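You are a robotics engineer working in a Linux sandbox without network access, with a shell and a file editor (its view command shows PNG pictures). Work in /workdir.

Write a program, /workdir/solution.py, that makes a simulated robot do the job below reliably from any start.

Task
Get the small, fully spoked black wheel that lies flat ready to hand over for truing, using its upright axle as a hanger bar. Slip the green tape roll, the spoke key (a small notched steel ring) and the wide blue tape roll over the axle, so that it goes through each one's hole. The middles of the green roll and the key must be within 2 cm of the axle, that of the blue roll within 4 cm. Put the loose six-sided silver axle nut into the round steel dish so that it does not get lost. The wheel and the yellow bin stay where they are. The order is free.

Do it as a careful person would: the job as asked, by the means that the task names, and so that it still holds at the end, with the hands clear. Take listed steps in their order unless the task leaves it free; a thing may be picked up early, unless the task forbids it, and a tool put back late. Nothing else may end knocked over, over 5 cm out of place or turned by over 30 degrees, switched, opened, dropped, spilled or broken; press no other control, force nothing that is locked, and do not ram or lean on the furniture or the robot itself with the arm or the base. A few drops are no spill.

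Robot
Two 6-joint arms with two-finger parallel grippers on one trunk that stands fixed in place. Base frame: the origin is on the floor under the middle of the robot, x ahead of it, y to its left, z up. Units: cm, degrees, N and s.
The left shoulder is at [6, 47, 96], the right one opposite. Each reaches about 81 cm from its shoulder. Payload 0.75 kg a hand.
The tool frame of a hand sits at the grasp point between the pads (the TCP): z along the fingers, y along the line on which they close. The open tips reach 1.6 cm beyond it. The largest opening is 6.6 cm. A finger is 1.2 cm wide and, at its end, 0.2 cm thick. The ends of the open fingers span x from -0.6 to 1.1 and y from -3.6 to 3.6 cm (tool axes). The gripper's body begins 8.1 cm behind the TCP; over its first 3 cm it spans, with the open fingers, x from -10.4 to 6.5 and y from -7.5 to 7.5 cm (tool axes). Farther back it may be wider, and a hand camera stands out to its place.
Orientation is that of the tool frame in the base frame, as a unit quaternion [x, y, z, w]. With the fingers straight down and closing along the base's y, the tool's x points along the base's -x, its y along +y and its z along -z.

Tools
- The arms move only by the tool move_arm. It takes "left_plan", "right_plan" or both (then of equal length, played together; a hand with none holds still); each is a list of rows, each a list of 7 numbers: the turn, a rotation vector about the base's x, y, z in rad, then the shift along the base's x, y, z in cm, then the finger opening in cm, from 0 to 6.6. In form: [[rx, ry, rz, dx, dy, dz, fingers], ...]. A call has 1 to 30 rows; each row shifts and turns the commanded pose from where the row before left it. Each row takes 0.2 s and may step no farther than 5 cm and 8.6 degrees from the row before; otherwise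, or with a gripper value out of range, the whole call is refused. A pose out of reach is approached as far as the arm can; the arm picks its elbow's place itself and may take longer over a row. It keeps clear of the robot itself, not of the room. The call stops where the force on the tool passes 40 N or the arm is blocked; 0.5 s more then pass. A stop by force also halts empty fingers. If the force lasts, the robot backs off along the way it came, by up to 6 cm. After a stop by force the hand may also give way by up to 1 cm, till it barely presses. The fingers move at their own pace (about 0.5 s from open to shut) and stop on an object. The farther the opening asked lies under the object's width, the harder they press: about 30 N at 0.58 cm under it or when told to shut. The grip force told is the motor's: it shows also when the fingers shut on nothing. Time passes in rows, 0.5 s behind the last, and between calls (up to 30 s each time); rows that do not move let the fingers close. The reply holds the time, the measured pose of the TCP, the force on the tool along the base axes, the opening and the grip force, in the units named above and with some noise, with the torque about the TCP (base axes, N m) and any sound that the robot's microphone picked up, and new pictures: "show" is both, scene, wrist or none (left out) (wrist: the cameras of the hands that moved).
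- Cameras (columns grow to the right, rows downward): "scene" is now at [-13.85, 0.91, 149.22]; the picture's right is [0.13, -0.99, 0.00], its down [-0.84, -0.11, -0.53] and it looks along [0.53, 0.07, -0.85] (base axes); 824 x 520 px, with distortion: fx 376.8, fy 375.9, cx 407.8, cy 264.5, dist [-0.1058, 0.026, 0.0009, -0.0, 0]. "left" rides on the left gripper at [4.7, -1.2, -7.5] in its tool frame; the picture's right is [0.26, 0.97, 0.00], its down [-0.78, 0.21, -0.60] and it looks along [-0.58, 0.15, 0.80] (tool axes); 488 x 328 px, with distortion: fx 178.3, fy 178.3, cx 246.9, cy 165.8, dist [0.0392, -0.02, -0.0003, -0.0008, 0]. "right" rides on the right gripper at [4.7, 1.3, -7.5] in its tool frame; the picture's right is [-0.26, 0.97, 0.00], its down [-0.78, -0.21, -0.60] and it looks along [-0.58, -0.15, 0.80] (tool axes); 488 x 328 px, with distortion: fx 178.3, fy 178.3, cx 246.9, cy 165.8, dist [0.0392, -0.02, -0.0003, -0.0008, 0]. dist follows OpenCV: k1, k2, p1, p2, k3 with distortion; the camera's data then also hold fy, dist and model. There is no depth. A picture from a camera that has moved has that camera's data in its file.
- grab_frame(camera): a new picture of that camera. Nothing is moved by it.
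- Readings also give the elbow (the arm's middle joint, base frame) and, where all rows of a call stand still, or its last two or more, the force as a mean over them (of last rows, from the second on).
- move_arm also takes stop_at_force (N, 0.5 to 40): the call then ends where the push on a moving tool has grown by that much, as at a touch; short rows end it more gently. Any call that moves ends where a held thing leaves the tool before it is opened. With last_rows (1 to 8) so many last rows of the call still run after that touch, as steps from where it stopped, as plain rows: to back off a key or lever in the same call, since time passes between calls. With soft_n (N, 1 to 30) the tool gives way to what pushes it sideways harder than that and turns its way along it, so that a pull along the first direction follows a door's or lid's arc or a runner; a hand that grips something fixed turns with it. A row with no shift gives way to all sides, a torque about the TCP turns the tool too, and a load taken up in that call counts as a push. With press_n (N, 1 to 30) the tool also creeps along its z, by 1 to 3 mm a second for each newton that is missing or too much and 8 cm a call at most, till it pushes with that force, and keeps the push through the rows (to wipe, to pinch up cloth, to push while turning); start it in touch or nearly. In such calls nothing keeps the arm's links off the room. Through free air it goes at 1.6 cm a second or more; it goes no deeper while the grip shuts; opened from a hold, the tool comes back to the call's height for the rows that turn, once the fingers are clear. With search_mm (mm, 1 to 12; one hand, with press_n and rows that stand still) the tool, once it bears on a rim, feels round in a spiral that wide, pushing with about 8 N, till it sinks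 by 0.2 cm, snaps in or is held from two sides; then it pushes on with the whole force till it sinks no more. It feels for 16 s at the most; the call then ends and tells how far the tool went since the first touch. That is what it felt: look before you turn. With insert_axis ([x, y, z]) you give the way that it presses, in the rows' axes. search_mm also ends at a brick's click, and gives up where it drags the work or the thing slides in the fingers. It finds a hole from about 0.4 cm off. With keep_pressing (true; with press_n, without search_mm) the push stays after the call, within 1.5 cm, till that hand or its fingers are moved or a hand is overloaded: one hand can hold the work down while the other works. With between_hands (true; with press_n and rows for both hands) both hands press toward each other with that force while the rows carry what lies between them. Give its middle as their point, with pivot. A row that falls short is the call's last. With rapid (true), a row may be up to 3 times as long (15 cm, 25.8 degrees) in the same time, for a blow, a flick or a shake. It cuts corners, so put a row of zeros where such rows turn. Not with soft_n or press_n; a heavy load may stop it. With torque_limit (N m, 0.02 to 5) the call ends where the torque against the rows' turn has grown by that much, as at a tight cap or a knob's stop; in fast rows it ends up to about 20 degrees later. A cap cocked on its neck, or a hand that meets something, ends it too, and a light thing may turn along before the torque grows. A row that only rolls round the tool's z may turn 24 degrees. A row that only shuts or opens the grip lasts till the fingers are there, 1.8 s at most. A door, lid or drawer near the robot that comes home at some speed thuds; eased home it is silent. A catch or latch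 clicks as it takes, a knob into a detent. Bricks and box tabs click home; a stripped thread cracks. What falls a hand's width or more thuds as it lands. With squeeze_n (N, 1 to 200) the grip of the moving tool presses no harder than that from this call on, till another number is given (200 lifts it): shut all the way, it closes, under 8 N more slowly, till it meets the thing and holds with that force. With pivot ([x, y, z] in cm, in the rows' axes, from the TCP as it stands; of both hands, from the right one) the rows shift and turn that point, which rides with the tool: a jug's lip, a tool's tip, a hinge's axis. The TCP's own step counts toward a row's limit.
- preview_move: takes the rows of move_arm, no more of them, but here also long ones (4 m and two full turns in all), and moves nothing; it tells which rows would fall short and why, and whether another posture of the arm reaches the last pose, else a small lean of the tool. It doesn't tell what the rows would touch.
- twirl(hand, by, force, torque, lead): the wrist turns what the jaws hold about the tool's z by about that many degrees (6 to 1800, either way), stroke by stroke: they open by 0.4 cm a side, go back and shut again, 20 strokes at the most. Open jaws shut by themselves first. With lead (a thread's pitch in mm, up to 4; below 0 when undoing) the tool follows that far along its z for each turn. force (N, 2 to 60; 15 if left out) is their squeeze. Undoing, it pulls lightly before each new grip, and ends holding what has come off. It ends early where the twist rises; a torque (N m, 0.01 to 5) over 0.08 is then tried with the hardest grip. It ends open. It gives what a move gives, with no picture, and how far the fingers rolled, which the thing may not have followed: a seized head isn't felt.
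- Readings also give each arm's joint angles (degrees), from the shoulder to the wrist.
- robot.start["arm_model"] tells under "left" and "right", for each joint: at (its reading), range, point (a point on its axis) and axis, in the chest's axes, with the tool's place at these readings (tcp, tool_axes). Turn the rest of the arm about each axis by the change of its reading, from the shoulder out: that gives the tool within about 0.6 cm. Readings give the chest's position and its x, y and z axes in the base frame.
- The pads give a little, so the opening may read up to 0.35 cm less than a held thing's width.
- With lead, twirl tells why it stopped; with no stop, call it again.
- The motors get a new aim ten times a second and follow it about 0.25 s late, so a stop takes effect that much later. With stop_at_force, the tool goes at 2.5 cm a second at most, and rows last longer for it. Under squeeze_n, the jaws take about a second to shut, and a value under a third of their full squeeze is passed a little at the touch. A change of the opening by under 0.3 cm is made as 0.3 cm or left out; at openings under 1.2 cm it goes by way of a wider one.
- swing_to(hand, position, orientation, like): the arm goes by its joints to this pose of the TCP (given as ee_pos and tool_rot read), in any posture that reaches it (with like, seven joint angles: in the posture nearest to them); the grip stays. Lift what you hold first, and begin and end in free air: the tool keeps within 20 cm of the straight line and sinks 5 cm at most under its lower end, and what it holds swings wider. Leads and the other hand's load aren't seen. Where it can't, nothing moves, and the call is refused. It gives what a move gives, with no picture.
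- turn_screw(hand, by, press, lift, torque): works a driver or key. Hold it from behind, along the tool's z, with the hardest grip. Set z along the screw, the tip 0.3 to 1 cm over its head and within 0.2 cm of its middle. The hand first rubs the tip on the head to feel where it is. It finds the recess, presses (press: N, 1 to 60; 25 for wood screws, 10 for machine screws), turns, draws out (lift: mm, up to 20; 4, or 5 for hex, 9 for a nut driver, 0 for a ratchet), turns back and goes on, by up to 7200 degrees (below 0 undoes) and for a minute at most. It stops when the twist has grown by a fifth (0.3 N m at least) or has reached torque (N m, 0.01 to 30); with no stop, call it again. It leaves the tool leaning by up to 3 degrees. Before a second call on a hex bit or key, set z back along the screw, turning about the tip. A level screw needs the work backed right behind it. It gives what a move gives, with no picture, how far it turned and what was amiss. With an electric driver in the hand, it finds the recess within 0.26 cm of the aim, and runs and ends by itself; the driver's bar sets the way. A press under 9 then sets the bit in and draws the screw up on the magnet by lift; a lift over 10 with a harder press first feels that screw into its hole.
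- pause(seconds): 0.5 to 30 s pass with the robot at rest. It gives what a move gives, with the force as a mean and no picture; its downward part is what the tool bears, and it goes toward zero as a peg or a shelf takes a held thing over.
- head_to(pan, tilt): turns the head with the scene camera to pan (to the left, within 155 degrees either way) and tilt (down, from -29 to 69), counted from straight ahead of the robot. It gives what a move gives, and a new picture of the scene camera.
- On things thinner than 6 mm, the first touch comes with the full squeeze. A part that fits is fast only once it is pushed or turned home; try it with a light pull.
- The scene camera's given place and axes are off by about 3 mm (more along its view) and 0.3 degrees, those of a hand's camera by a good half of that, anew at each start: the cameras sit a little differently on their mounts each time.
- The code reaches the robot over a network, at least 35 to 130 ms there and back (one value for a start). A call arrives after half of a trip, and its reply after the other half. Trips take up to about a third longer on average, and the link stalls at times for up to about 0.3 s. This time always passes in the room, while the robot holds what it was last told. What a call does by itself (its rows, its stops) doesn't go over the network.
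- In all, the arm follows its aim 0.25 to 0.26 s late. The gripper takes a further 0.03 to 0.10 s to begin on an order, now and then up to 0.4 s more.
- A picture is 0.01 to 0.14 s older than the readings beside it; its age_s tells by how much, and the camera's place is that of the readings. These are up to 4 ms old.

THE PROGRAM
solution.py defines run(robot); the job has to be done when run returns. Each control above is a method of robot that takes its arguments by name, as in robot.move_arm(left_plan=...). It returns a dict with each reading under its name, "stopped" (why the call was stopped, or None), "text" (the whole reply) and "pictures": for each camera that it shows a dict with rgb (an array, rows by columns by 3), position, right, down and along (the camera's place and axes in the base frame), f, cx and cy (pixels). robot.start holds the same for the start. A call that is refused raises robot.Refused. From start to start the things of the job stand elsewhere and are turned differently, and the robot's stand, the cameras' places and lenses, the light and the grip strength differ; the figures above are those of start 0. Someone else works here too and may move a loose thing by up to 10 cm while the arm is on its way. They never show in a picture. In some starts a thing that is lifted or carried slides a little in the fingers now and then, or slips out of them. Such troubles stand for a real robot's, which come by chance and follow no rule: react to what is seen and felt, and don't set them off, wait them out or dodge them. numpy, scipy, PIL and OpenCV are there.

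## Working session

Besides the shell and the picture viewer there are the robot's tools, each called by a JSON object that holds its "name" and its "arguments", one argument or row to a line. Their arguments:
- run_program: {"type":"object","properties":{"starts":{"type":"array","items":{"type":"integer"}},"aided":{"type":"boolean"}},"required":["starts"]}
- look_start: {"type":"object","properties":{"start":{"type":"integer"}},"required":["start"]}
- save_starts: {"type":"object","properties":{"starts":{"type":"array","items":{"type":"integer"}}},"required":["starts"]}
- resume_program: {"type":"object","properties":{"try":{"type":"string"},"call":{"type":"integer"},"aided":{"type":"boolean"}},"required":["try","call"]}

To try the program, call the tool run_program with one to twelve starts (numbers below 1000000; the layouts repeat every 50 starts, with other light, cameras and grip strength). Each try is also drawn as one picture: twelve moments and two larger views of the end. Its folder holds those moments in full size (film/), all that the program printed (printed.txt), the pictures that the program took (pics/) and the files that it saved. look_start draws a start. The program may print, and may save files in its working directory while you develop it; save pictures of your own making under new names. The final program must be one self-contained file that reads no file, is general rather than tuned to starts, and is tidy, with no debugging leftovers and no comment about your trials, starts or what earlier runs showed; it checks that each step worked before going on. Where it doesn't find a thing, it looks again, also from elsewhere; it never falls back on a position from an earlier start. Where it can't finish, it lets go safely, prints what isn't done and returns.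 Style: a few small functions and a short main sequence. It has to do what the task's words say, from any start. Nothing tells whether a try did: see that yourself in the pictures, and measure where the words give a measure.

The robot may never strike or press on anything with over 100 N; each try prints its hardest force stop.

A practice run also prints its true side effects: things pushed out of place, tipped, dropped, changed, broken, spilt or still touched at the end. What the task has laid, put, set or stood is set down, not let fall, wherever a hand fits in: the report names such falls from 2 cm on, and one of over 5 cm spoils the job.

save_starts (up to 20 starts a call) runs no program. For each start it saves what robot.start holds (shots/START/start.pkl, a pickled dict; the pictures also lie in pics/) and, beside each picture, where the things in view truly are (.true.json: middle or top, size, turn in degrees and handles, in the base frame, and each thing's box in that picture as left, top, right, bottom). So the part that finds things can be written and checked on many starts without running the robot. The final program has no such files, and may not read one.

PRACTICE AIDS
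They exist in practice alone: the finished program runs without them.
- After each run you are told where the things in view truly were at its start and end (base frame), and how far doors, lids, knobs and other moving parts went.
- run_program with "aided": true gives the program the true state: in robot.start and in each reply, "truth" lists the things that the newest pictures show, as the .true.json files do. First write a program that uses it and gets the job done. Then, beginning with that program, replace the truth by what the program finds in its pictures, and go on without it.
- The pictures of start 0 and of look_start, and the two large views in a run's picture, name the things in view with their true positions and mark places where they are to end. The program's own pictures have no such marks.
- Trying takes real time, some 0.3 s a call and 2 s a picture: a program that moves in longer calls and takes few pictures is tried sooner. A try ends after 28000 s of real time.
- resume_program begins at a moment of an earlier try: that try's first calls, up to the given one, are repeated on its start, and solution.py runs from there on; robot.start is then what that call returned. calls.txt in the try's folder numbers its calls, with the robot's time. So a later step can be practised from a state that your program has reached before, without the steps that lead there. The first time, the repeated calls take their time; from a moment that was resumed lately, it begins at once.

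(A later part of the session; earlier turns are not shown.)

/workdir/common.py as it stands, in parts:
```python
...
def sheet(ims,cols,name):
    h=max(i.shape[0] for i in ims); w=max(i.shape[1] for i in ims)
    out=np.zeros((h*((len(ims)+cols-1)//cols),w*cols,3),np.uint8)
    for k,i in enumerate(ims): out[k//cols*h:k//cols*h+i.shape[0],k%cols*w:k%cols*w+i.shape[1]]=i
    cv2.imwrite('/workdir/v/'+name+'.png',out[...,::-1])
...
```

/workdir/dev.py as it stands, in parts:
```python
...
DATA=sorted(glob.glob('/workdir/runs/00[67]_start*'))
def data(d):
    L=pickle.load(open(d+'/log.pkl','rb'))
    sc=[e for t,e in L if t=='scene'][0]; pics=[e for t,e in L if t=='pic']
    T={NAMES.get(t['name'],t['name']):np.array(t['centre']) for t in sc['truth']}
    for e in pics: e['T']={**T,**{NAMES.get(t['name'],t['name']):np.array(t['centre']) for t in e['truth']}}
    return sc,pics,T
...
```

```bash
cd /workdir && ls && cat src/10_arm.py
```

```text
calib.py
carve.py
common.py
dev.py
mk.sh
obs.pkl
pics
reg.pkl
runs
shots
solution.py
src
start0
t_fing.py
t_joint.py
t_reg.py
tools_list.py
v
vol.npy
x1.py
x2.py
x3.py
x4.py
xlib.py
import cv2
import numpy as np
from scipy.ndimage import map_coordinates
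from scipy.optimize import least_squares
from scipy.spatial.transform import Rotation as Rot

LEDGE = 78.0
OPEN = 6.6
UP = np.array([0.0, 0.0, 1.0])
SIDE = {"right": 1, "left": -1}
JOINT_LOW = np.array([-175, -104, 2, -175, -105, -175.0])
JOINT_HIGH = np.array([175, 70, 178, 175, 126, 175.0])
UPPER_ARM, ARM_KINK, FOREARM, HAND = 30.59, 11.23, 30.0, 20.0


class Trouble(Exception):
    """A step did not work and has to be begun again."""


def turn(axis, degrees):
    c, s = np.cos(np.radians(degrees)), np.sin(np.radians(degrees))
    i, j = (axis + 1) % 3, (axis + 2) % 3
    m = np.eye(3)
    m[i, i], m[i, j], m[j, i], m[j, j] = c, -s, s, c
    return m


def slanted(heading, slant):
    """Tool axes for fingers that point along a heading, slanted from straight down, camera on top."""
    return turn(2, heading) @ turn(1, 180 - slant) @ turn(2, 180)


def level(heading):
    return turn(2, heading)[:, 0]


def shoulder(side):
    return np.array([6.0, -47.0 * side, 96.0])


def forward(side, q):
    """TCP and tool axes for six joint angles."""
    waist = turn(2, side * q[0])
    fore = waist @ turn(1, q[1] + q[2] - 90)
    axes = fore @ turn(0, side * q[3]) @ turn(1, q[4]) @ turn(0, side * q[5]) @ turn(1, 90)
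    elbow = shoulder(side) + UPPER_ARM * (waist @ turn(1, q[1] + ARM_KINK))[:, 2]
    return elbow + FOREARM * fore[:, 0] + HAND * axes[:, 2], axes


def inverse(side, tcp, axes, like=None):
    """Joint angles for a pose (elbow up, wrist bent down or nearest to `like`), or None out of reach."""
    wrist = tcp - HAND * axes[:, 2] - shoulder(side)
    span = np.linalg.norm(wrist)
    if not 5 < span < UPPER_ARM + FOREARM - 0.1:
        return None
    waist = np.degrees(np.arctan2(wrist[1], wrist[0]))
    rise = np.degrees(np.arcsin(wrist[2] / span))
    above, below = (np.degrees(np.arccos((a * a + span * span - b * b) / (2 * a * span)))
                    for a, b in ((UPPER_ARM, FOREARM), (FOREARM, UPPER_ARM)))
    lift = 90 - rise - above - ARM_KINK
    m = (turn(2, waist) @ turn(1, below - rise)).T @ axes @ turn(1, -90)
    a, b, c = np.degrees([np.arctan2(m[1, 0], -m[2, 0]), np.arccos(np.clip(m[0, 0], -1, 1)),
                          np.arctan2(m[0, 1], m[0, 2])])
    ways = [np.array([side * waist, lift, 90 - lift - rise + below, side * (a + flip), bend, side * (c + flip)])
            for flip, bend in ((0, b), (180, -b))]
    ways = [(q + 180) % 360 - 180 for q in ways]
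    return ways[0] if like is None else min(ways, key=lambda q: np.abs(q - like).sum())


def between(a, b, share):
    spin = Rot.from_matrix(b[1] @ a[1].T).as_rotvec()
    return a[0] + share * (b[0] - a[0]), Rot.from_rotvec(share * spin).as_matrix() @ a[1]


def steps(a, b, cm, degrees):
    """Poses along the straight way from pose a to pose b."""
    angle = np.degrees(Rot.from_matrix(b[1] @ a[1].T).magnitude())
    n = int(max(1, np.ceil(np.linalg.norm(b[0] - a[0]) / cm), np.ceil(angle / degrees)))
    return [between(a, b, (i + 1) / n) for i in range(n)]


class Arm:
    """One arm. Its poses are true ones: the joint readings plus the errors that the pictures show."""

    def __init__(self, robot, hand):
        self.robot, self.hand, self.side = robot, hand, SIDE[hand]
        self.error = np.zeros(6)
        self.lag = np.zeros((2, 6))
        self.way = np.ones(6)
        self.opening = OPEN
        self.read(robot.start)
        self.command = self.reading

    def read(self, reply):
        self.reply = reply
        self.reading = (np.array(reply[self.hand + "_ee_pos"]),
                        Rot.from_quat(reply[self.hand + "_tool_rot"]).as_matrix())
        self.q = inverse(self.side, *self.reading, like=np.delete(reply[self.hand + "_joint angles"], 2))
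        self.width = reply[self.hand + "_width"]

    def pose(self):
        return forward(self.side, self.q + self.error)

    def trail(self, q, way):
        """How far each joint stays behind its command while it turns this way."""
        tcp, axes = forward(self.side, q)
        reach = np.linalg.norm((tcp - 0.7 * HAND * axes[:, 2] - shoulder(self.side))[:2])
        rising = np.array([-0.1, 0.3, 0.0, -0.2, -0.2, -0.3]) + self.lag[0]
        falling = np.array([0.1, 0.4 + 0.043 * reach, 0.8, 0.2, 0.2, 0.1]) + self.lag[1]
        return np.where(way > 0, rising, falling)

    def play(self, commands, rest, **options):
        rows, last = [], self.command
        for command in commands:
            for pose in steps(last, command, 4.9, 8.4):
                rows.append([*Rot.from_matrix(pose[1] @ last[1].T).as_rotvec(), *(pose[0] - last[0]), self.opening])
                last = pose
        rows = np.array(rows + [[0, 0, 0, 0, 0, 0, self.opening]] * rest, float).tolist()
        self.command = last
        for i in range(0, len(rows), 30):
            self.read(self.robot.move_arm(**{self.hand + "_plan": rows[i:i + 30]}, **options))
            if self.reply["stopped"]:
                self.command = self.reading
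                raise Trouble(f"{self.hand} arm stopped: {self.reply['stopped']}")

    def follow(self, poses, pace, rest=2):
        """Go through the poses in straight lines, commanding each joint ahead by its friction."""
        q, last, commands = self.q, self.pose(), []
        gone = np.zeros(6)
        for goal in poses:
            for pose in steps(last, goal, pace, 2 * pace):
                wanted = inverse(self.side, *pose, like=q + self.error)
                if wanted is None:
                    raise Trouble(f"{self.hand} arm cannot reach {pose[0].round()}")
                step = wanted - self.error - q
                way = np.where(np.abs(step) > 0.03, np.sign(step), self.way)
                gone = np.where(way == self.way, gone, 0) + np.abs(step)
                q, self.way = q + step, way
                commands.append(forward(self.side, q - self.trail(q, way)))
            last = goal
        self.play(commands, rest)
        self.lag[(self.way < 0).astype(int), range(6)] += np.clip(self.q - q, -0.5, 0.5) * 0.6
        return q, gone

    def swing(self, tcp, axes):
        q = inverse(self.side, tcp, axes) - self.error
        self.command = forward(self.side, q)
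        self.read(self.robot.swing_to(hand=self.hand, position=self.command[0].tolist(),
                                      orientation=Rot.from_matrix(self.command[1]).as_quat().tolist(),
                                      like=np.insert(q, 2, 0).tolist()))
```

```bash
cd /workdir && cat src/20_view.py && cat common.py dev.py x4.py
```

```text
class View:
    """A picture together with its camera's place."""

    def __init__(self, picture):
        self.rgb = np.asarray(picture["rgb"], np.float32)
        self.position = np.array(picture["position"], float)
        self.axes = np.array([picture["right"], picture["down"], picture["along"]], float)
        self.lens = np.array([[picture["f"], 0, picture["cx"]],
                              [0, picture.get("fy", picture["f"]), picture["cy"]], [0, 0, 1.0]])
        self.dist = np.array(picture.get("dist", np.zeros(5)), float)
        self.free = np.ones(self.rgb.shape[:2], np.float32)

    def ride_on(self, reading, width):
        """Tie a hand camera to its tool frame, and mask the fingers."""
        self.mount = reading[1].T @ (self.position - reading[0]), self.axes @ reading[1]
        for side in (-1, 1):
            outline = (finger_corners(width) * [1, side, 1] - self.mount[0]) @ self.mount[1].T
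            outline = (outline / outline[:, 2:]) @ self.lens[:2].T
            cv2.fillConvexPoly(self.free, cv2.convexHull(outline.astype(np.int32)), 0)
        self.free = cv2.erode(self.free, np.ones((7, 7)))

    def put(self, pose):
        self.position, self.axes = pose[0] + pose[1] @ self.mount[0], self.mount[1] @ pose[1].T

    def pixels(self, points):
        c = (points - self.position) @ self.axes.T
        x, y = (c[..., i] / np.maximum(c[..., 2], 1e-3) for i in (0, 1))
        rr = x * x + y * y
        k1, k2, p1, p2, k3 = self.dist
        bend = 1 + rr * (k1 + rr * (k2 + rr * k3))
        bent = np.stack([x * bend + 2 * p1 * x * y + p2 * (rr + 2 * x * x),
                         y * bend + 2 * p2 * x * y + p1 * (rr + 2 * y * y)], -1)
        return np.where(rr[..., None] < 3, bent * np.diag(self.lens)[:2] + self.lens[:2, 2], -50.0)

    def on_plane(self, pixels, z):
        rays = cv2.undistortPoints(np.reshape(pixels, (-1, 1, 2)).astype(float), self.lens, self.dist)[:, 0]
        rays = np.c_[rays, np.ones(len(rays))] @ self.axes
        return self.position + rays * (z - self.position[2]) / rays[:, 2:]

    def sample(self, points):
        """Colours at a two-dimensional array of points, and whether they are in the picture."""
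        at = self.pixels(points).astype(np.float32)
        return (cv2.remap(self.rgb, at, None, cv2.INTER_CUBIC, borderMode=cv2.BORDER_REPLICATE).clip(1, 255),
                cv2.remap(self.free, at, None, cv2.INTER_LINEAR) > 0.99)

    def off_axle(self, points, wheel):
        """How far from the axle the line of sight to each point passes the wheel's plane."""
        share = (WHEEL_Z - points[..., 2:]) / (self.position[2] - points[..., 2:])
        passing = np.linalg.norm((points + share * (self.position - points) - wheel)[..., :2], axis=-1)
        return np.where(self.position[2] > WHEEL_Z - 2, passing, 99.0)


def grid(middle, half_x, half_y, cell):
    x, y = np.meshgrid(np.arange(-round(half_x / cell), round(half_x / cell) + 1) * cell,
                       np.arange(-round(half_y / cell), round(half_y / cell) + 1) * cell, indexing="ij")
    return np.stack([x, y, 0 * x], -1) + middle


def blur(image, sigma, weight=None):
    if weight is None:
        return cv2.GaussianBlur(image.astype(np.float32), (0, 0), sigma)
    return blur(image * weight, sigma) / (blur(weight, sigma) + 1e-4)


def shade(rgb):
    return np.log(rgb.mean(-1) + 8)


def tint(rgb):
    """Red, green and blue against their mean, free of brightness."""
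    logs = np.log(rgb + 12)
    return logs - logs.mean(-1, keepdims=True)


def disc(radius):
    return cv2.getStructuringElement(cv2.MORPH_ELLIPSE, (2 * radius + 1, 2 * radius + 1))


class Ledge:
    """The speckle of the concrete as the head camera sees it: a map that hand pictures are matched to."""

    CELL = 0.15

    def __init__(self, view, wheel):
        points = grid([wheel[0], wheel[1], LEDGE], 24, 90, self.CELL)
        rgb, seen = view.sample(points)
        seen &= view.off_axle(points, wheel) > RIM + 2.5
        middle = slice(len(points) // 2 - 40, len(points) // 2 + 40)
        self.colour = np.median(rgb[middle][seen[middle]], 0)
        alike = (np.abs(tint(rgb) - tint(self.colour)).max(-1) < 0.06) & (shade(rgb) > shade(self.colour) - 0.35)
        rows = np.flatnonzero((alike & seen).sum(1) > 0.45 * seen.sum(1))
        rows = max(np.split(rows, np.flatnonzero(np.diff(rows) > 3) + 1), key=len)
        self.front, self.back = points[rows[[0, -1]], 0, 0]
        self.wheel, self.points = wheel, points
        self.speckle, self.known = self.speckle_of(view, points)

    def speckle_of(self, view, points):
        rgb, seen = view.sample(points)
        seen &= (points[..., 0] > self.front + 0.5) & (points[..., 0] < self.back - 0.5)
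        seen &= view.off_axle(points, self.wheel) > RIM + 2.5
        if seen.sum() < 500:
            return np.zeros(seen.shape, np.float32), np.zeros(seen.shape, np.float32)
        light, colours = shade(rgb), tint(blur(rgb, 1.5))
        seen &= np.abs(colours - np.median(colours[seen], 0)).max(-1) < 0.07
        filled = cv2.morphologyEx(blur(light, 1), cv2.MORPH_CLOSE, disc(3))
        steep = cv2.morphologyEx(filled, cv2.MORPH_GRADIENT, disc(2)) > 0.16
        seen &= ~steep & (np.abs(filled - np.median(filled[seen])) < 0.5)
        known = cv2.morphologyEx(cv2.erode(seen.astype(np.float32), disc(2)), cv2.MORPH_OPEN, disc(5))
        return np.clip(blur(light, 1.2, known) - blur(light, 5, known), -0.12, 0.04) * known, known

    def matches(self, view, slack):
        """Pixels of a hand picture and the points of the map that they show, if up to `slack` cm off."""
        half, reach = 20, int(slack / self.CELL)
        near = np.flatnonzero(np.abs(self.points[0, :, 1] - view.position[1]) < 36)
        part = np.s_[:, near[0]:near[-1] + 1]
        points = self.points[part]
        speckle, known = self.speckle_of(view, points)
        theirs, sure = (np.pad(a[part], reach) for a in (self.speckle, self.known))
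        spots, scores = [], []
        for i in range(half, len(points) - half, half):
            for j in range(half, len(near) - half, half):
                own = np.s_[i - half:i + half + 1, j - half:j + half + 1]
                wide = np.s_[i - half:i + half + 1 + 2 * reach, j - half:j + half + 1 + 2 * reach]
                if known[own].mean() > 0.3:
                    both, a, b, area = (cv2.matchTemplate(u[wide], v[own], cv2.TM_CCORR) for u, v in (
                        (theirs, speckle), (theirs ** 2, known), (sure, speckle ** 2), (sure, known)))
                    spots.append(points[own][known[own] > 0].mean(0))
                    scores.append(both / np.sqrt(np.abs(a * b) + 1e-4) * (area > 400))
        if not spots:
            return np.zeros((0, 2)), np.zeros((0, 3))
        votes = blur(sum(cv2.dilate(s, disc(3)).clip(0) ** 4 for s in scores), 2)
        window = np.hypot(*(np.indices(votes.shape).T - np.unravel_index(votes.argmax(), votes.shape)).T) < 8
        pairs = []
        for spot, score in zip(spots, scores):
            i, j = np.unravel_index((score * window).argmax(), score.shape)
            if score[i, j] > 0.45 and 0 < min(i, j) and max(i, j) < 2 * reach:
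                shift = np.array([i + summit(score[i - 1:i + 2, j]), j + summit(score[i, j - 1:j + 2])]) - reach
                pairs.append((spot, spot + np.r_[shift * self.CELL, 0]))
        pairs = np.reshape(pairs, (-1, 2, 3))
        return view.pixels(pairs[:, 0]), pairs[:, 1]


def summit(three):
    a, b, c = three
    return np.clip(0.5 * (a - c) / np.minimum(a - 2 * b + c, -1e-6), -0.5, 0.5)


def finger_corners(width):
    """Corners of the finger on the +y side, in the tool frame."""
    corners = np.array([[0.1, 0, 1.55], [1.2, 0, 1.55], [0.1, 0.3, 1.55], [1.2, 0.3, 1.55],
                        [-2.7, 0.7, -5.3], [2.7, 0.7, -5.3], [-2.7, 2.7, -5.3], [2.8, 2.7, -4.6],
                        [-2.0, 0.7, -7.0], [2.2, 0.7, -7.0], [-2.0, 3.1, -7.0], [2.2, 3.1, -7.0]])
    return corners + [0, width / 2, 0]


WHEEL_Z, RIM = 92.8, 20.95
import json,pickle,glob,os,numpy as np,cv2
NAMES={'front axle nut':'nut','insulating tape':'green','masking tape':'blue','parts bin':'bin','small laced wheel':'wheel','spoke key':'key','steel parts dish':'dish'}
def load(s): return pickle.load(open(f'/workdir/shots/{s}/start.pkl','rb'))
def truth(s):
    th={}
    for c in ('scene','left','right'):
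        for t in json.load(open(f'/workdir/shots/{s}/pics/000_{c}.true.json'))['things']: th[NAMES.get(t['name'],t['name'])]=t
    return th
from scipy.spatial.transform import Rotation as Rot
def K(p): return np.array([[p['f'],0,p['cx']],[0,p.get('fy',p['f']),p['cy']],[0,0,1.]])
def RC(p): return np.array([p['right'],p['down'],p['along']])
def proj(p,P):
    P=(np.atleast_2d(P)-p['position'])@RC(p).T
    return cv2.projectPoints(P.astype(float),np.zeros(3),np.zeros(3),K(p),np.array(p['dist'],float))[0][:,0]
def ray(p,uv):
    n=cv2.undistortPoints(np.atleast_2d(uv).astype(float)[:,None],K(p),np.array(p['dist'],float))[:,0]
    return np.c_[n,np.ones(len(n))]@RC(p)
def log(run): return pickle.load(open(glob.glob(f'/workdir/runs/{run}*/log.pkl')[0],'rb'))
def sheet(ims,cols,name):
    h=max(i.shape[0] for i in ims); w=max(i.shape[1] for i in ims)
    out=np.zeros((h*((len(ims)+cols-1)//cols),w*cols,3),np.uint8)
    for k,i in enumerate(ims): out[k//cols*h:k//cols*h+i.shape[0],k%cols*w:k%cols*w+i.shape[1]]=i
    cv2.imwrite('/workdir/v/'+name+'.png',out[...,::-1])
def ortho(p,x0,x1,y0,y1,res,z=78.):
    X,Y=np.meshgrid(np.arange(x1,x0,-res),np.arange(y1,y0,-res),indexing='ij')
    P=np.stack([X,Y,np.full_like(X,z)],-1).reshape(-1,3)
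    C=(P-p['position'])@RC(p).T; ok=(C[:,2]>1)&(np.hypot(C[:,0],C[:,1])<1.7*C[:,2])
    n=C[:,:2]/np.maximum(C[:,2:],1); r2=(n**2).sum(1); k=p['dist']
    s=1+k[0]*r2+k[1]*r2**2+k[4]*r2**3
    u=n[:,0]*s+2*k[2]*n[:,0]*n[:,1]+k[3]*(r2+2*n[:,0]**2); v=n[:,1]*s+k[2]*(r2+2*n[:,1]**2)+2*k[3]*n[:,0]*n[:,1]
    u=np.where(ok,u*p['f']+p['cx'],-9).reshape(X.shape).astype(np.float32); v=(v*p['fy']+p['cy']).reshape(X.shape).astype(np.float32)
    return cv2.remap(p['rgb'],u,v,cv2.INTER_CUBIC)
from common import *
np.set_printoptions(suppress=True,precision=2,linewidth=200)
for f in sorted(glob.glob('/workdir/src/*.py')): exec(compile(open(f).read(),f,'exec'))
DATA=sorted(glob.glob('/workdir/runs/00[67]_start*'))
def data(d):
    L=pickle.load(open(d+'/log.pkl','rb'))
    sc=[e for t,e in L if t=='scene'][0]; pics=[e for t,e in L if t=='pic']
    T={NAMES.get(t['name'],t['name']):np.array(t['centre']) for t in sc['truth']}
    for e in pics: e['T']={**T,**{NAMES.get(t['name'],t['name']):np.array(t['centre']) for t in e['truth']}}
    return sc,pics,T
def handview(e,err=0):
    v=View(e['pic']); v.ride_on(e['reading'],e['width']); v.put(forward(SIDE[e['hand']],e['q']+err)); return v
import pickle
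LOG=[]
def run(robot):
    T={t['name']:np.array(t['centre']) for t in robot.start['truth']}
    rng=np.random.default_rng(1)
    def go(a,p,R,pace=3):
        q0=a.q.copy(); q,gone=a.follow([(np.array(p,float),R)],pace)
        LOG.append(('go',dict(hand=a.hand,q0=q0,want=q,q=a.q.copy(),cmd=inverse(a.side,*a.command,like=a.q),way=a.way.copy(),gone=gone,pace=pace,err=a.pose()[0]-p,F=a.reply[a.hand+'_ft_force'])))
    def pic(a,tag):
        r=robot.grab_frame(camera=a.hand); LOG.append(('pic',dict(tag=tag,hand=a.hand,q=a.q.copy(),reading=a.reading,width=a.width,way=a.way.copy(),pic=r['pictures'][a.hand],truth=r['truth'])))
    try:
        A={h:Arm(robot,h) for h in SIDE}
        for h,a in A.items():
            a.play(steps(a.command,(np.array([27,-52.*a.side,114]),turn(1,180)),4,8),1)
        r=robot.head_to(pan=0,tilt=48); LOG.append(('scene',dict(pic=r['pictures']['scene'],truth=r['truth'])))
        T.update({t['name']:np.array(t['centre']) for t in r['truth']})
        W=T['small laced wheel']
        for h,a in A.items():
            s=a.side; R=slanted(60*s,40)
            a.swing(np.array([W[0]-3,W[1]-38*s,108]),R)
            go(a,[W[0]-3,W[1]-38*s,97],R); pic(a,'survey')
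            go(a,[W[0]-2,W[1]-30*s,90],R); pic(a,'survey')
            for n in (('masking tape','insulating tape','spoke key') if s>0 else ('front axle nut','steel parts dish')):
                if n not in T: continue
                o=T[n].copy(); az=60*s; R=slanted(az,40)
                while np.linalg.norm((o-W)[:2])<26: o=o-level(az)
                if s<0: o[2]=84
                go(a,[*a.pose()[0][:2],90],R)
                go(a,[o[0],o[1],90],R); pic(a,n)
                z=84 if s>0 else 86
                go(a,[o[0],o[1],z],R,1.5); pic(a,n)
                for k in range(4): go(a,np.array([o[0],o[1],z+.5])+rng.uniform(-.5,.5,3),R,.5)
            R=slanted(70*s,42)
            go(a,[*a.pose()[0][:2],90],R)
            go(a,[W[0]-6,W[1]-34*s,93],R); go(a,[W[0]-6,W[1]-34*s,108],R)
            go(a,[W[0]-3,W[1]-10*s,108],R); pic(a,'wheel')
            if s>0:
                go(a,[W[0]-1,W[1]-3*s,105],R,1.5); pic(a,'wheel')
                go(a,[W[0],W[1],104],R,1); pic(a,'wheel')
                for k in range(6): go(a,np.array([W[0],W[1],104.5])+rng.uniform(-.5,.5,3),R,.5)
                pic(a,'wheel')
            go(a,[W[0]-6,W[1]-38*s,110],R)
    finally:
        pickle.dump(LOG,open('log.pkl','wb'))
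```

```bash
cd /workdir && cat t_reg.py t_joint.py t_fing.py calib.py
```

```text
from dev import *
import sys,time
def register(ledge,v,side,q,e0,sig,slacks):
    e=e0.copy(); n=0; rms=0
    for slack in slacks:
        v.put(forward(side,q+e)); px,P=ledge.matches(v,slack)
        if len(P)<5: return e,len(P),9,0
        def res(x):
            v.put(forward(side,q+x)); return np.r_[((v.on_plane(px,LEDGE)-P)[:,:2]/0.06).ravel(),(x-e0)/sig]
        s=least_squares(res,e,loss='soft_l1',f_scale=1.5); s=least_squares(res,s.x,loss='cauchy',f_scale=2); e=s.x
        d=np.linalg.norm(s.fun[:-6].reshape(-1,2),axis=1)*.06
    return e,len(P),np.median(d),(d<.15).sum()
if __name__=='__main__':
  OUT={}
  for d in DATA:
    sc,pics,T=data(d); ledge=Ledge(View(sc['pic']),T['wheel']); print(d[-8:],'ledge',round(ledge.front-T['wheel'][0],1),round(ledge.back-T['wheel'][0],1))
    for k,e in enumerate(pics):
        v=handview(e); s=SIDE[e['hand']]; t=time.time()
        x,n,rms,g=register(ledge,v,s,e['q'],np.zeros(6),2.,(4.5,2,1,1))
        p0,R0=forward(s,e['q']); p1,R1=forward(s,e['q']+x); OUT[d,k]=(x,g)
        if len(sys.argv)>1 and d[-2:] in sys.argv: print('  ',e['hand'][0],e['tag'][:6].ljust(6),p0.round().astype(int),n,g,round(rms,2),'dq',x.round(1),'dp',p1-p0,'rot',np.degrees(Rot.from_matrix(R0.T@R1).as_rotvec()).round(1),round(time.time()-t,1))
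    print('   inliers',[OUT[d,k][1].item() if hasattr(OUT[d,k][1],'item') else 0 for k in range(len(pics))])
  pickle.dump(OUT,open('reg.pkl','wb'))
from dev import *
REG=pickle.load(open('reg.pkl','rb'))
if not os.path.exists('obs.pkl'):
  OBS={}
  for d in DATA:
    sc,pics,T=data(d); sv=View(sc['pic']); ledge=Ledge(sv,T['wheel']); O=[]
    for k,e in enumerate(pics):
        x,g=REG[d,k]
        if g<12: continue
        v=handview(e,x); px,P=ledge.matches(v,1); ok=np.linalg.norm((v.on_plane(px,78)-P)[:,:2],axis=1)<.15
        n=cv2.undistortPoints(px[ok][:,None],v.lens,v.dist)[:,0]
        O.append(dict(k=k,s=SIDE[e['hand']],q=e['q'],way=e['way'],rays=np.c_[n,np.ones(len(n))]@v.mount[1],c=v.mount[0],P=P[ok],tag=e['tag']))
    OBS[d]=(O,sv.position)
  pickle.dump(OBS,open('obs.pkl','wb'))
OBS=pickle.load(open('obs.pkl','rb'))
def loads(s,q):
    p,R=forward(s,q); sh=shoulder(s); a=turn(2,s*q[0]); el=sh+UPPER_ARM*(a@turn(1,q[1]+ARM_KINK))[:,2]; w=p-20*R[:,2]; cm=p-11*R[:,2]
    f=a@turn(1,q[1]+q[2]-90); ax5=(f@turn(0,s*q[3]))[:,1]; tq=lambda pt,o,ax:np.cross(pt-o,-UP)@ax
    return np.array([0,(tq(el,sh,a[:,1])*1.2+tq(w,sh,a[:,1])*.6+tq(cm,sh,a[:,1]))/100,(tq(w,el,a[:,1])*.6+tq(cm,el,a[:,1]))/50,tq(cm,w,s*f[:,0])/9,tq(cm,w,ax5)/9,0])
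for d in DATA:
  O,sp=OBS[d]; out=d[-8:]
  for o in O: o['load']=loads(o['s'],o['q'])
  for mode in ('q','q+map','q+map+mount','+sag','+back','+sag+back'):
    def res(X,ret=False):
        r=[]; Rm=Rot.from_rotvec(np.radians(X[3:6])).as_matrix()
        for o in O:
            x=X[6:36] if o['s']>0 else X[36:66]
            q=o['q']+x[:6]+x[12:18]*o['load']+x[18:24]*o['way']; p,R=forward(o['s'],q)
            c=p+R@(o['c']+x[6:9]); D=o['rays']@(R@Rot.from_rotvec(np.radians(x[9:12])).as_matrix()).T; A=c+D*(78-c[2])/D[:,2:]
            c2=sp+X[:3]; D=(o['P']-sp)@Rm.T; B=c2+D*(78-c2[2])/D[:,2:]
            r.append((A-B)[:,:2].ravel())
        if ret: return r
        return np.r_[np.concatenate(r)/.05,X/sig]
    t=1e-4; arm=np.r_[[2.5]*6,[.17 if 'mount' in mode or mode[0]=='+' else t]*6,[1 if 'sag' in mode else t]*6,[.3 if 'back' in mode else t]*6,[t]*6]
    sig=np.r_[[.3 if mode!='q' else t]*6,arm,arm]; free=sig>2*t
    def f(y): X=np.zeros(66); X[free]=y; return res(X)
    s=least_squares(f,np.zeros(free.sum()),method='lm'); X=np.zeros(66); X[free]=s.x
    out+=f" {mode}:{np.sqrt(np.mean(np.concatenate(res(X,True))**2))*10:.2f}"
  print(out); print('    map',X[:6],'sag',X[18:24],X[48:54],'back',X[24:30],X[54:60])
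from dev import *
# silhouette edges of the +y finger: (start, end, direction out of the finger)
E0=np.array([[[.3,0,1.5],[1.05,0,1.5],[0,-.7,.7]],[[.05,.03,1.25],[-.55,.2,-.3],[-.5,-.85,0]],[[1.25,.2,1.3],[1.6,.8,-.2],[.5,.6,.6]]])
obs=[]
for d in DATA:
    sc,pics,T=data(d)
    for h in SIDE:
        O=[]
        for e in [e for e in pics if e['hand']==h and e['tag']!='wheel']:
            v=handview(e); v.put((np.zeros(3),np.eye(3)))
            for side in(-1,1):
                for k,(a,b,n) in enumerate(E0):
                    P=(a+np.linspace(0,1,8)[:,None]*(b-a)+[0,e['width']/2,0])*[1,side,1]
                    px=v.pixels(P); t=px[-1]-px[0]; t/=np.linalg.norm(t); nn=np.array([t[1],-t[0]])
                    inside=v.pixels((np.array([.5,.45+e['width']/2,-.3]))*[1,side,1])
                    if (inside-px[4])@nn>0: nn=-nn
                    s=np.arange(-10,10.01,.25); S=px[:,None]+s[:,None]*nn
                    I=map_coordinates(v.rgb.mean(2),[S[...,1],S[...,0]],order=3); g=cv2.GaussianBlur(np.gradient(I,axis=1),(0,0),2,sigmaY=.01)
                    for i in range(8):
                        j=g[i,1:-1].argmax()+1
                        if g[i,j]>2: O.append((side,k,e['width'],*(px[i]+nn*(s[j]+.25*summit(g[i,j-1:j+2])))))
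        O=np.array(O); n=cv2.undistortPoints(np.ascontiguousarray(O[:,None,3:]),v.lens,v.dist)[:,0]
        obs.append((d,h,O,np.c_[n,np.ones(len(n))]@v.axes,v.position))
def res(X):
    A=E0[:,:2]+X[:18].reshape(3,2,3); out=[]
    for i,(d,h,O,D,c) in enumerate(obs):
        m=np.c_[np.ones(len(O)),O[:,0],np.ones(len(O))]; off=np.c_[0*O[:,2],O[:,2]/2,0*O[:,2]]
        a=(A[O[:,1].astype(int),0]+off)*m; b=(A[O[:,1].astype(int),1]+off)*m; n=np.cross(D,b-a); n/=np.linalg.norm(n,axis=1)[:,None]
        out.append(((a-c-X[18+3*i:21+3*i])*n).sum(1)/.03)
    return np.r_[np.concatenate(out),X[:18]/.3,X[18:]/.17]
s=least_squares(res,np.zeros(18+3*len(obs)),loss='soft_l1'); s=least_squares(res,s.x,loss='cauchy',f_scale=1.5)
print(np.median(abs(s.fun))*.03,(abs(s.fun)>3).mean()); print((E0[:,:2]+s.x[:18].reshape(3,2,3)).round(3).tolist()); m=s.x[18:].reshape(-1,3); print(m.T); print(m.std(0),m.mean(0)); print(np.unique(np.concatenate([o[2][:,2] for o in obs])))
from common import *
from scipy.optimize import least_squares
from scipy.ndimage import map_coordinates
def adj(p,x):
    R=Rot.from_rotvec(x[3:]).as_matrix(); q=dict(p)
    q['position']=p['position']+x[:3]
    for k in('right','down','along'): q[k]=R@p[k]
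    return q
def colour(rgb,name):
    f=rgb.astype(np.float32)+8; s=f.sum(2)
    return (f[...,1]-np.maximum(f[...,0],f[...,2]))/s if name=='green' else (f[...,2]-np.maximum(f[...,0],f[...,1]))/s
def core_edge(p,name):
    """ellipse points on the boundary colour/cardboard core"""
    c=colour(p['rgb'],name); m=(c>0.045).astype(np.uint8)
    m=cv2.morphologyEx(m,cv2.MORPH_OPEN,np.ones((2,2),np.uint8))
    cs,h=cv2.findContours(m,cv2.RETR_CCOMP,cv2.CHAIN_APPROX_NONE)
    hs=[x for x,hh in zip(cs,h[0]) if hh[3]>=0 and cv2.contourArea(x)>100] if cs else []
    if not hs: return None
    x=max(hs,key=cv2.contourArea)[:,0].astype(float); cen=x.mean(0); n=x-cen; n/=np.linalg.norm(n,axis=1)[:,None]
    t=np.arange(-2.5,2.6,.25); S=x[:,None]+n[:,None]*t[:,None]
    v=map_coordinates(p['rgb'][...,0].astype(float),[S[...,1],S[...,0]],order=3); g=-np.gradient(v,axis=1); g=np.maximum(g-0.5*g.max(1,keepdims=True),0)
    return x+n*((g*t).sum(1)/(g.sum(1)+1e-9))[:,None]
def onplane(p,uv,z):
    d=ray(p,uv); return p['position']+d*((z-p['position'][2])/d[:,2])[:,None]
if __name__=='__main__':
    L=log('004'); T=truth(0); obs=[]
    for i,(tag,r,cmd) in enumerate(L):
        if tag=='grab' and 'right' in r['pictures']:
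            p=r['pictures']['right']; e={n:core_edge(p,n) for n in('green','blue')}
            if all(v is not None for v in e.values()): obs.append((i,r,p,e))
    def res(X):
        out=[]
        for k,(i,r,p,e) in enumerate(obs):
            q=adj(p,X[2+6*k:8+6*k])
            for n,z,rad in(('green',79.9,X[0]),('blue',80.45,X[1])):
                P=onplane(q,e[n],z); out.append(np.linalg.norm(P[:,:2]-T[n]['centre'][:2],axis=1)-rad)
        return np.concatenate(out)
    s=least_squares(res,np.r_[2,4,np.zeros(6*len(obs))],loss='soft_l1',f_scale=.03); X=s.x; print(X[:2],np.std(s.fun))
    for k,(i,r,p,e) in enumerate(obs):
        x=X[2+6*k:8+6*k]; tcp=np.array(r['right_ee_pos']); R=Rot.from_quat(r['right_tool_rot'])
        dt=x[:3]+Rot.from_rotvec(x[3:]).apply(tcp-p['position'])-(tcp-p['position'])
        print(i,r['right_joint angles'],'dTCP',dt.round(2),'rot',np.degrees(x[3:]).round(1),'tool',R.inv().apply(np.degrees(x[3:])).round(1))
```

```bash
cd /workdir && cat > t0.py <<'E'
from dev import *
sc,pics,T=data(DATA[0]); print(DATA)
print([(e['hand'][0],e['tag']) for e in pics])
sheet([e['pic']['rgb'] for e in pics[:12]],3,'a')
sheet([sc['pic']['rgb']],1,'b')
E
python3 t0.py
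```

```text
['/workdir/runs/006_start16', '/workdir/runs/006_start2', '/workdir/runs/007_start17', '/workdir/runs/007_start24', '/workdir/runs/007_start3', '/workdir/runs/007_start30', '/workdir/runs/007_start36', '/workdir/runs/007_start7', '/workdir/runs/007_start71', '/workdir/runs/007_start9']
[('r', 'survey'), ('r', 'survey'), ('r', 'masking tape'), ('r', 'masking tape'), ('r', 'insulating tape'), ('r', 'insulating tape'), ('r', 'spoke key'), ('r', 'spoke key'), ('r', 'wheel'), ('r', 'wheel'), ('r', 'wheel'), ('r', 'wheel'), ('l', 'survey'), ('l', 'survey'), ('l', 'front axle nut'), ('l', 'front axle nut'), ('l', 'steel parts dish'), ('l', 'steel parts dish'), ('l', 'wheel')]
```

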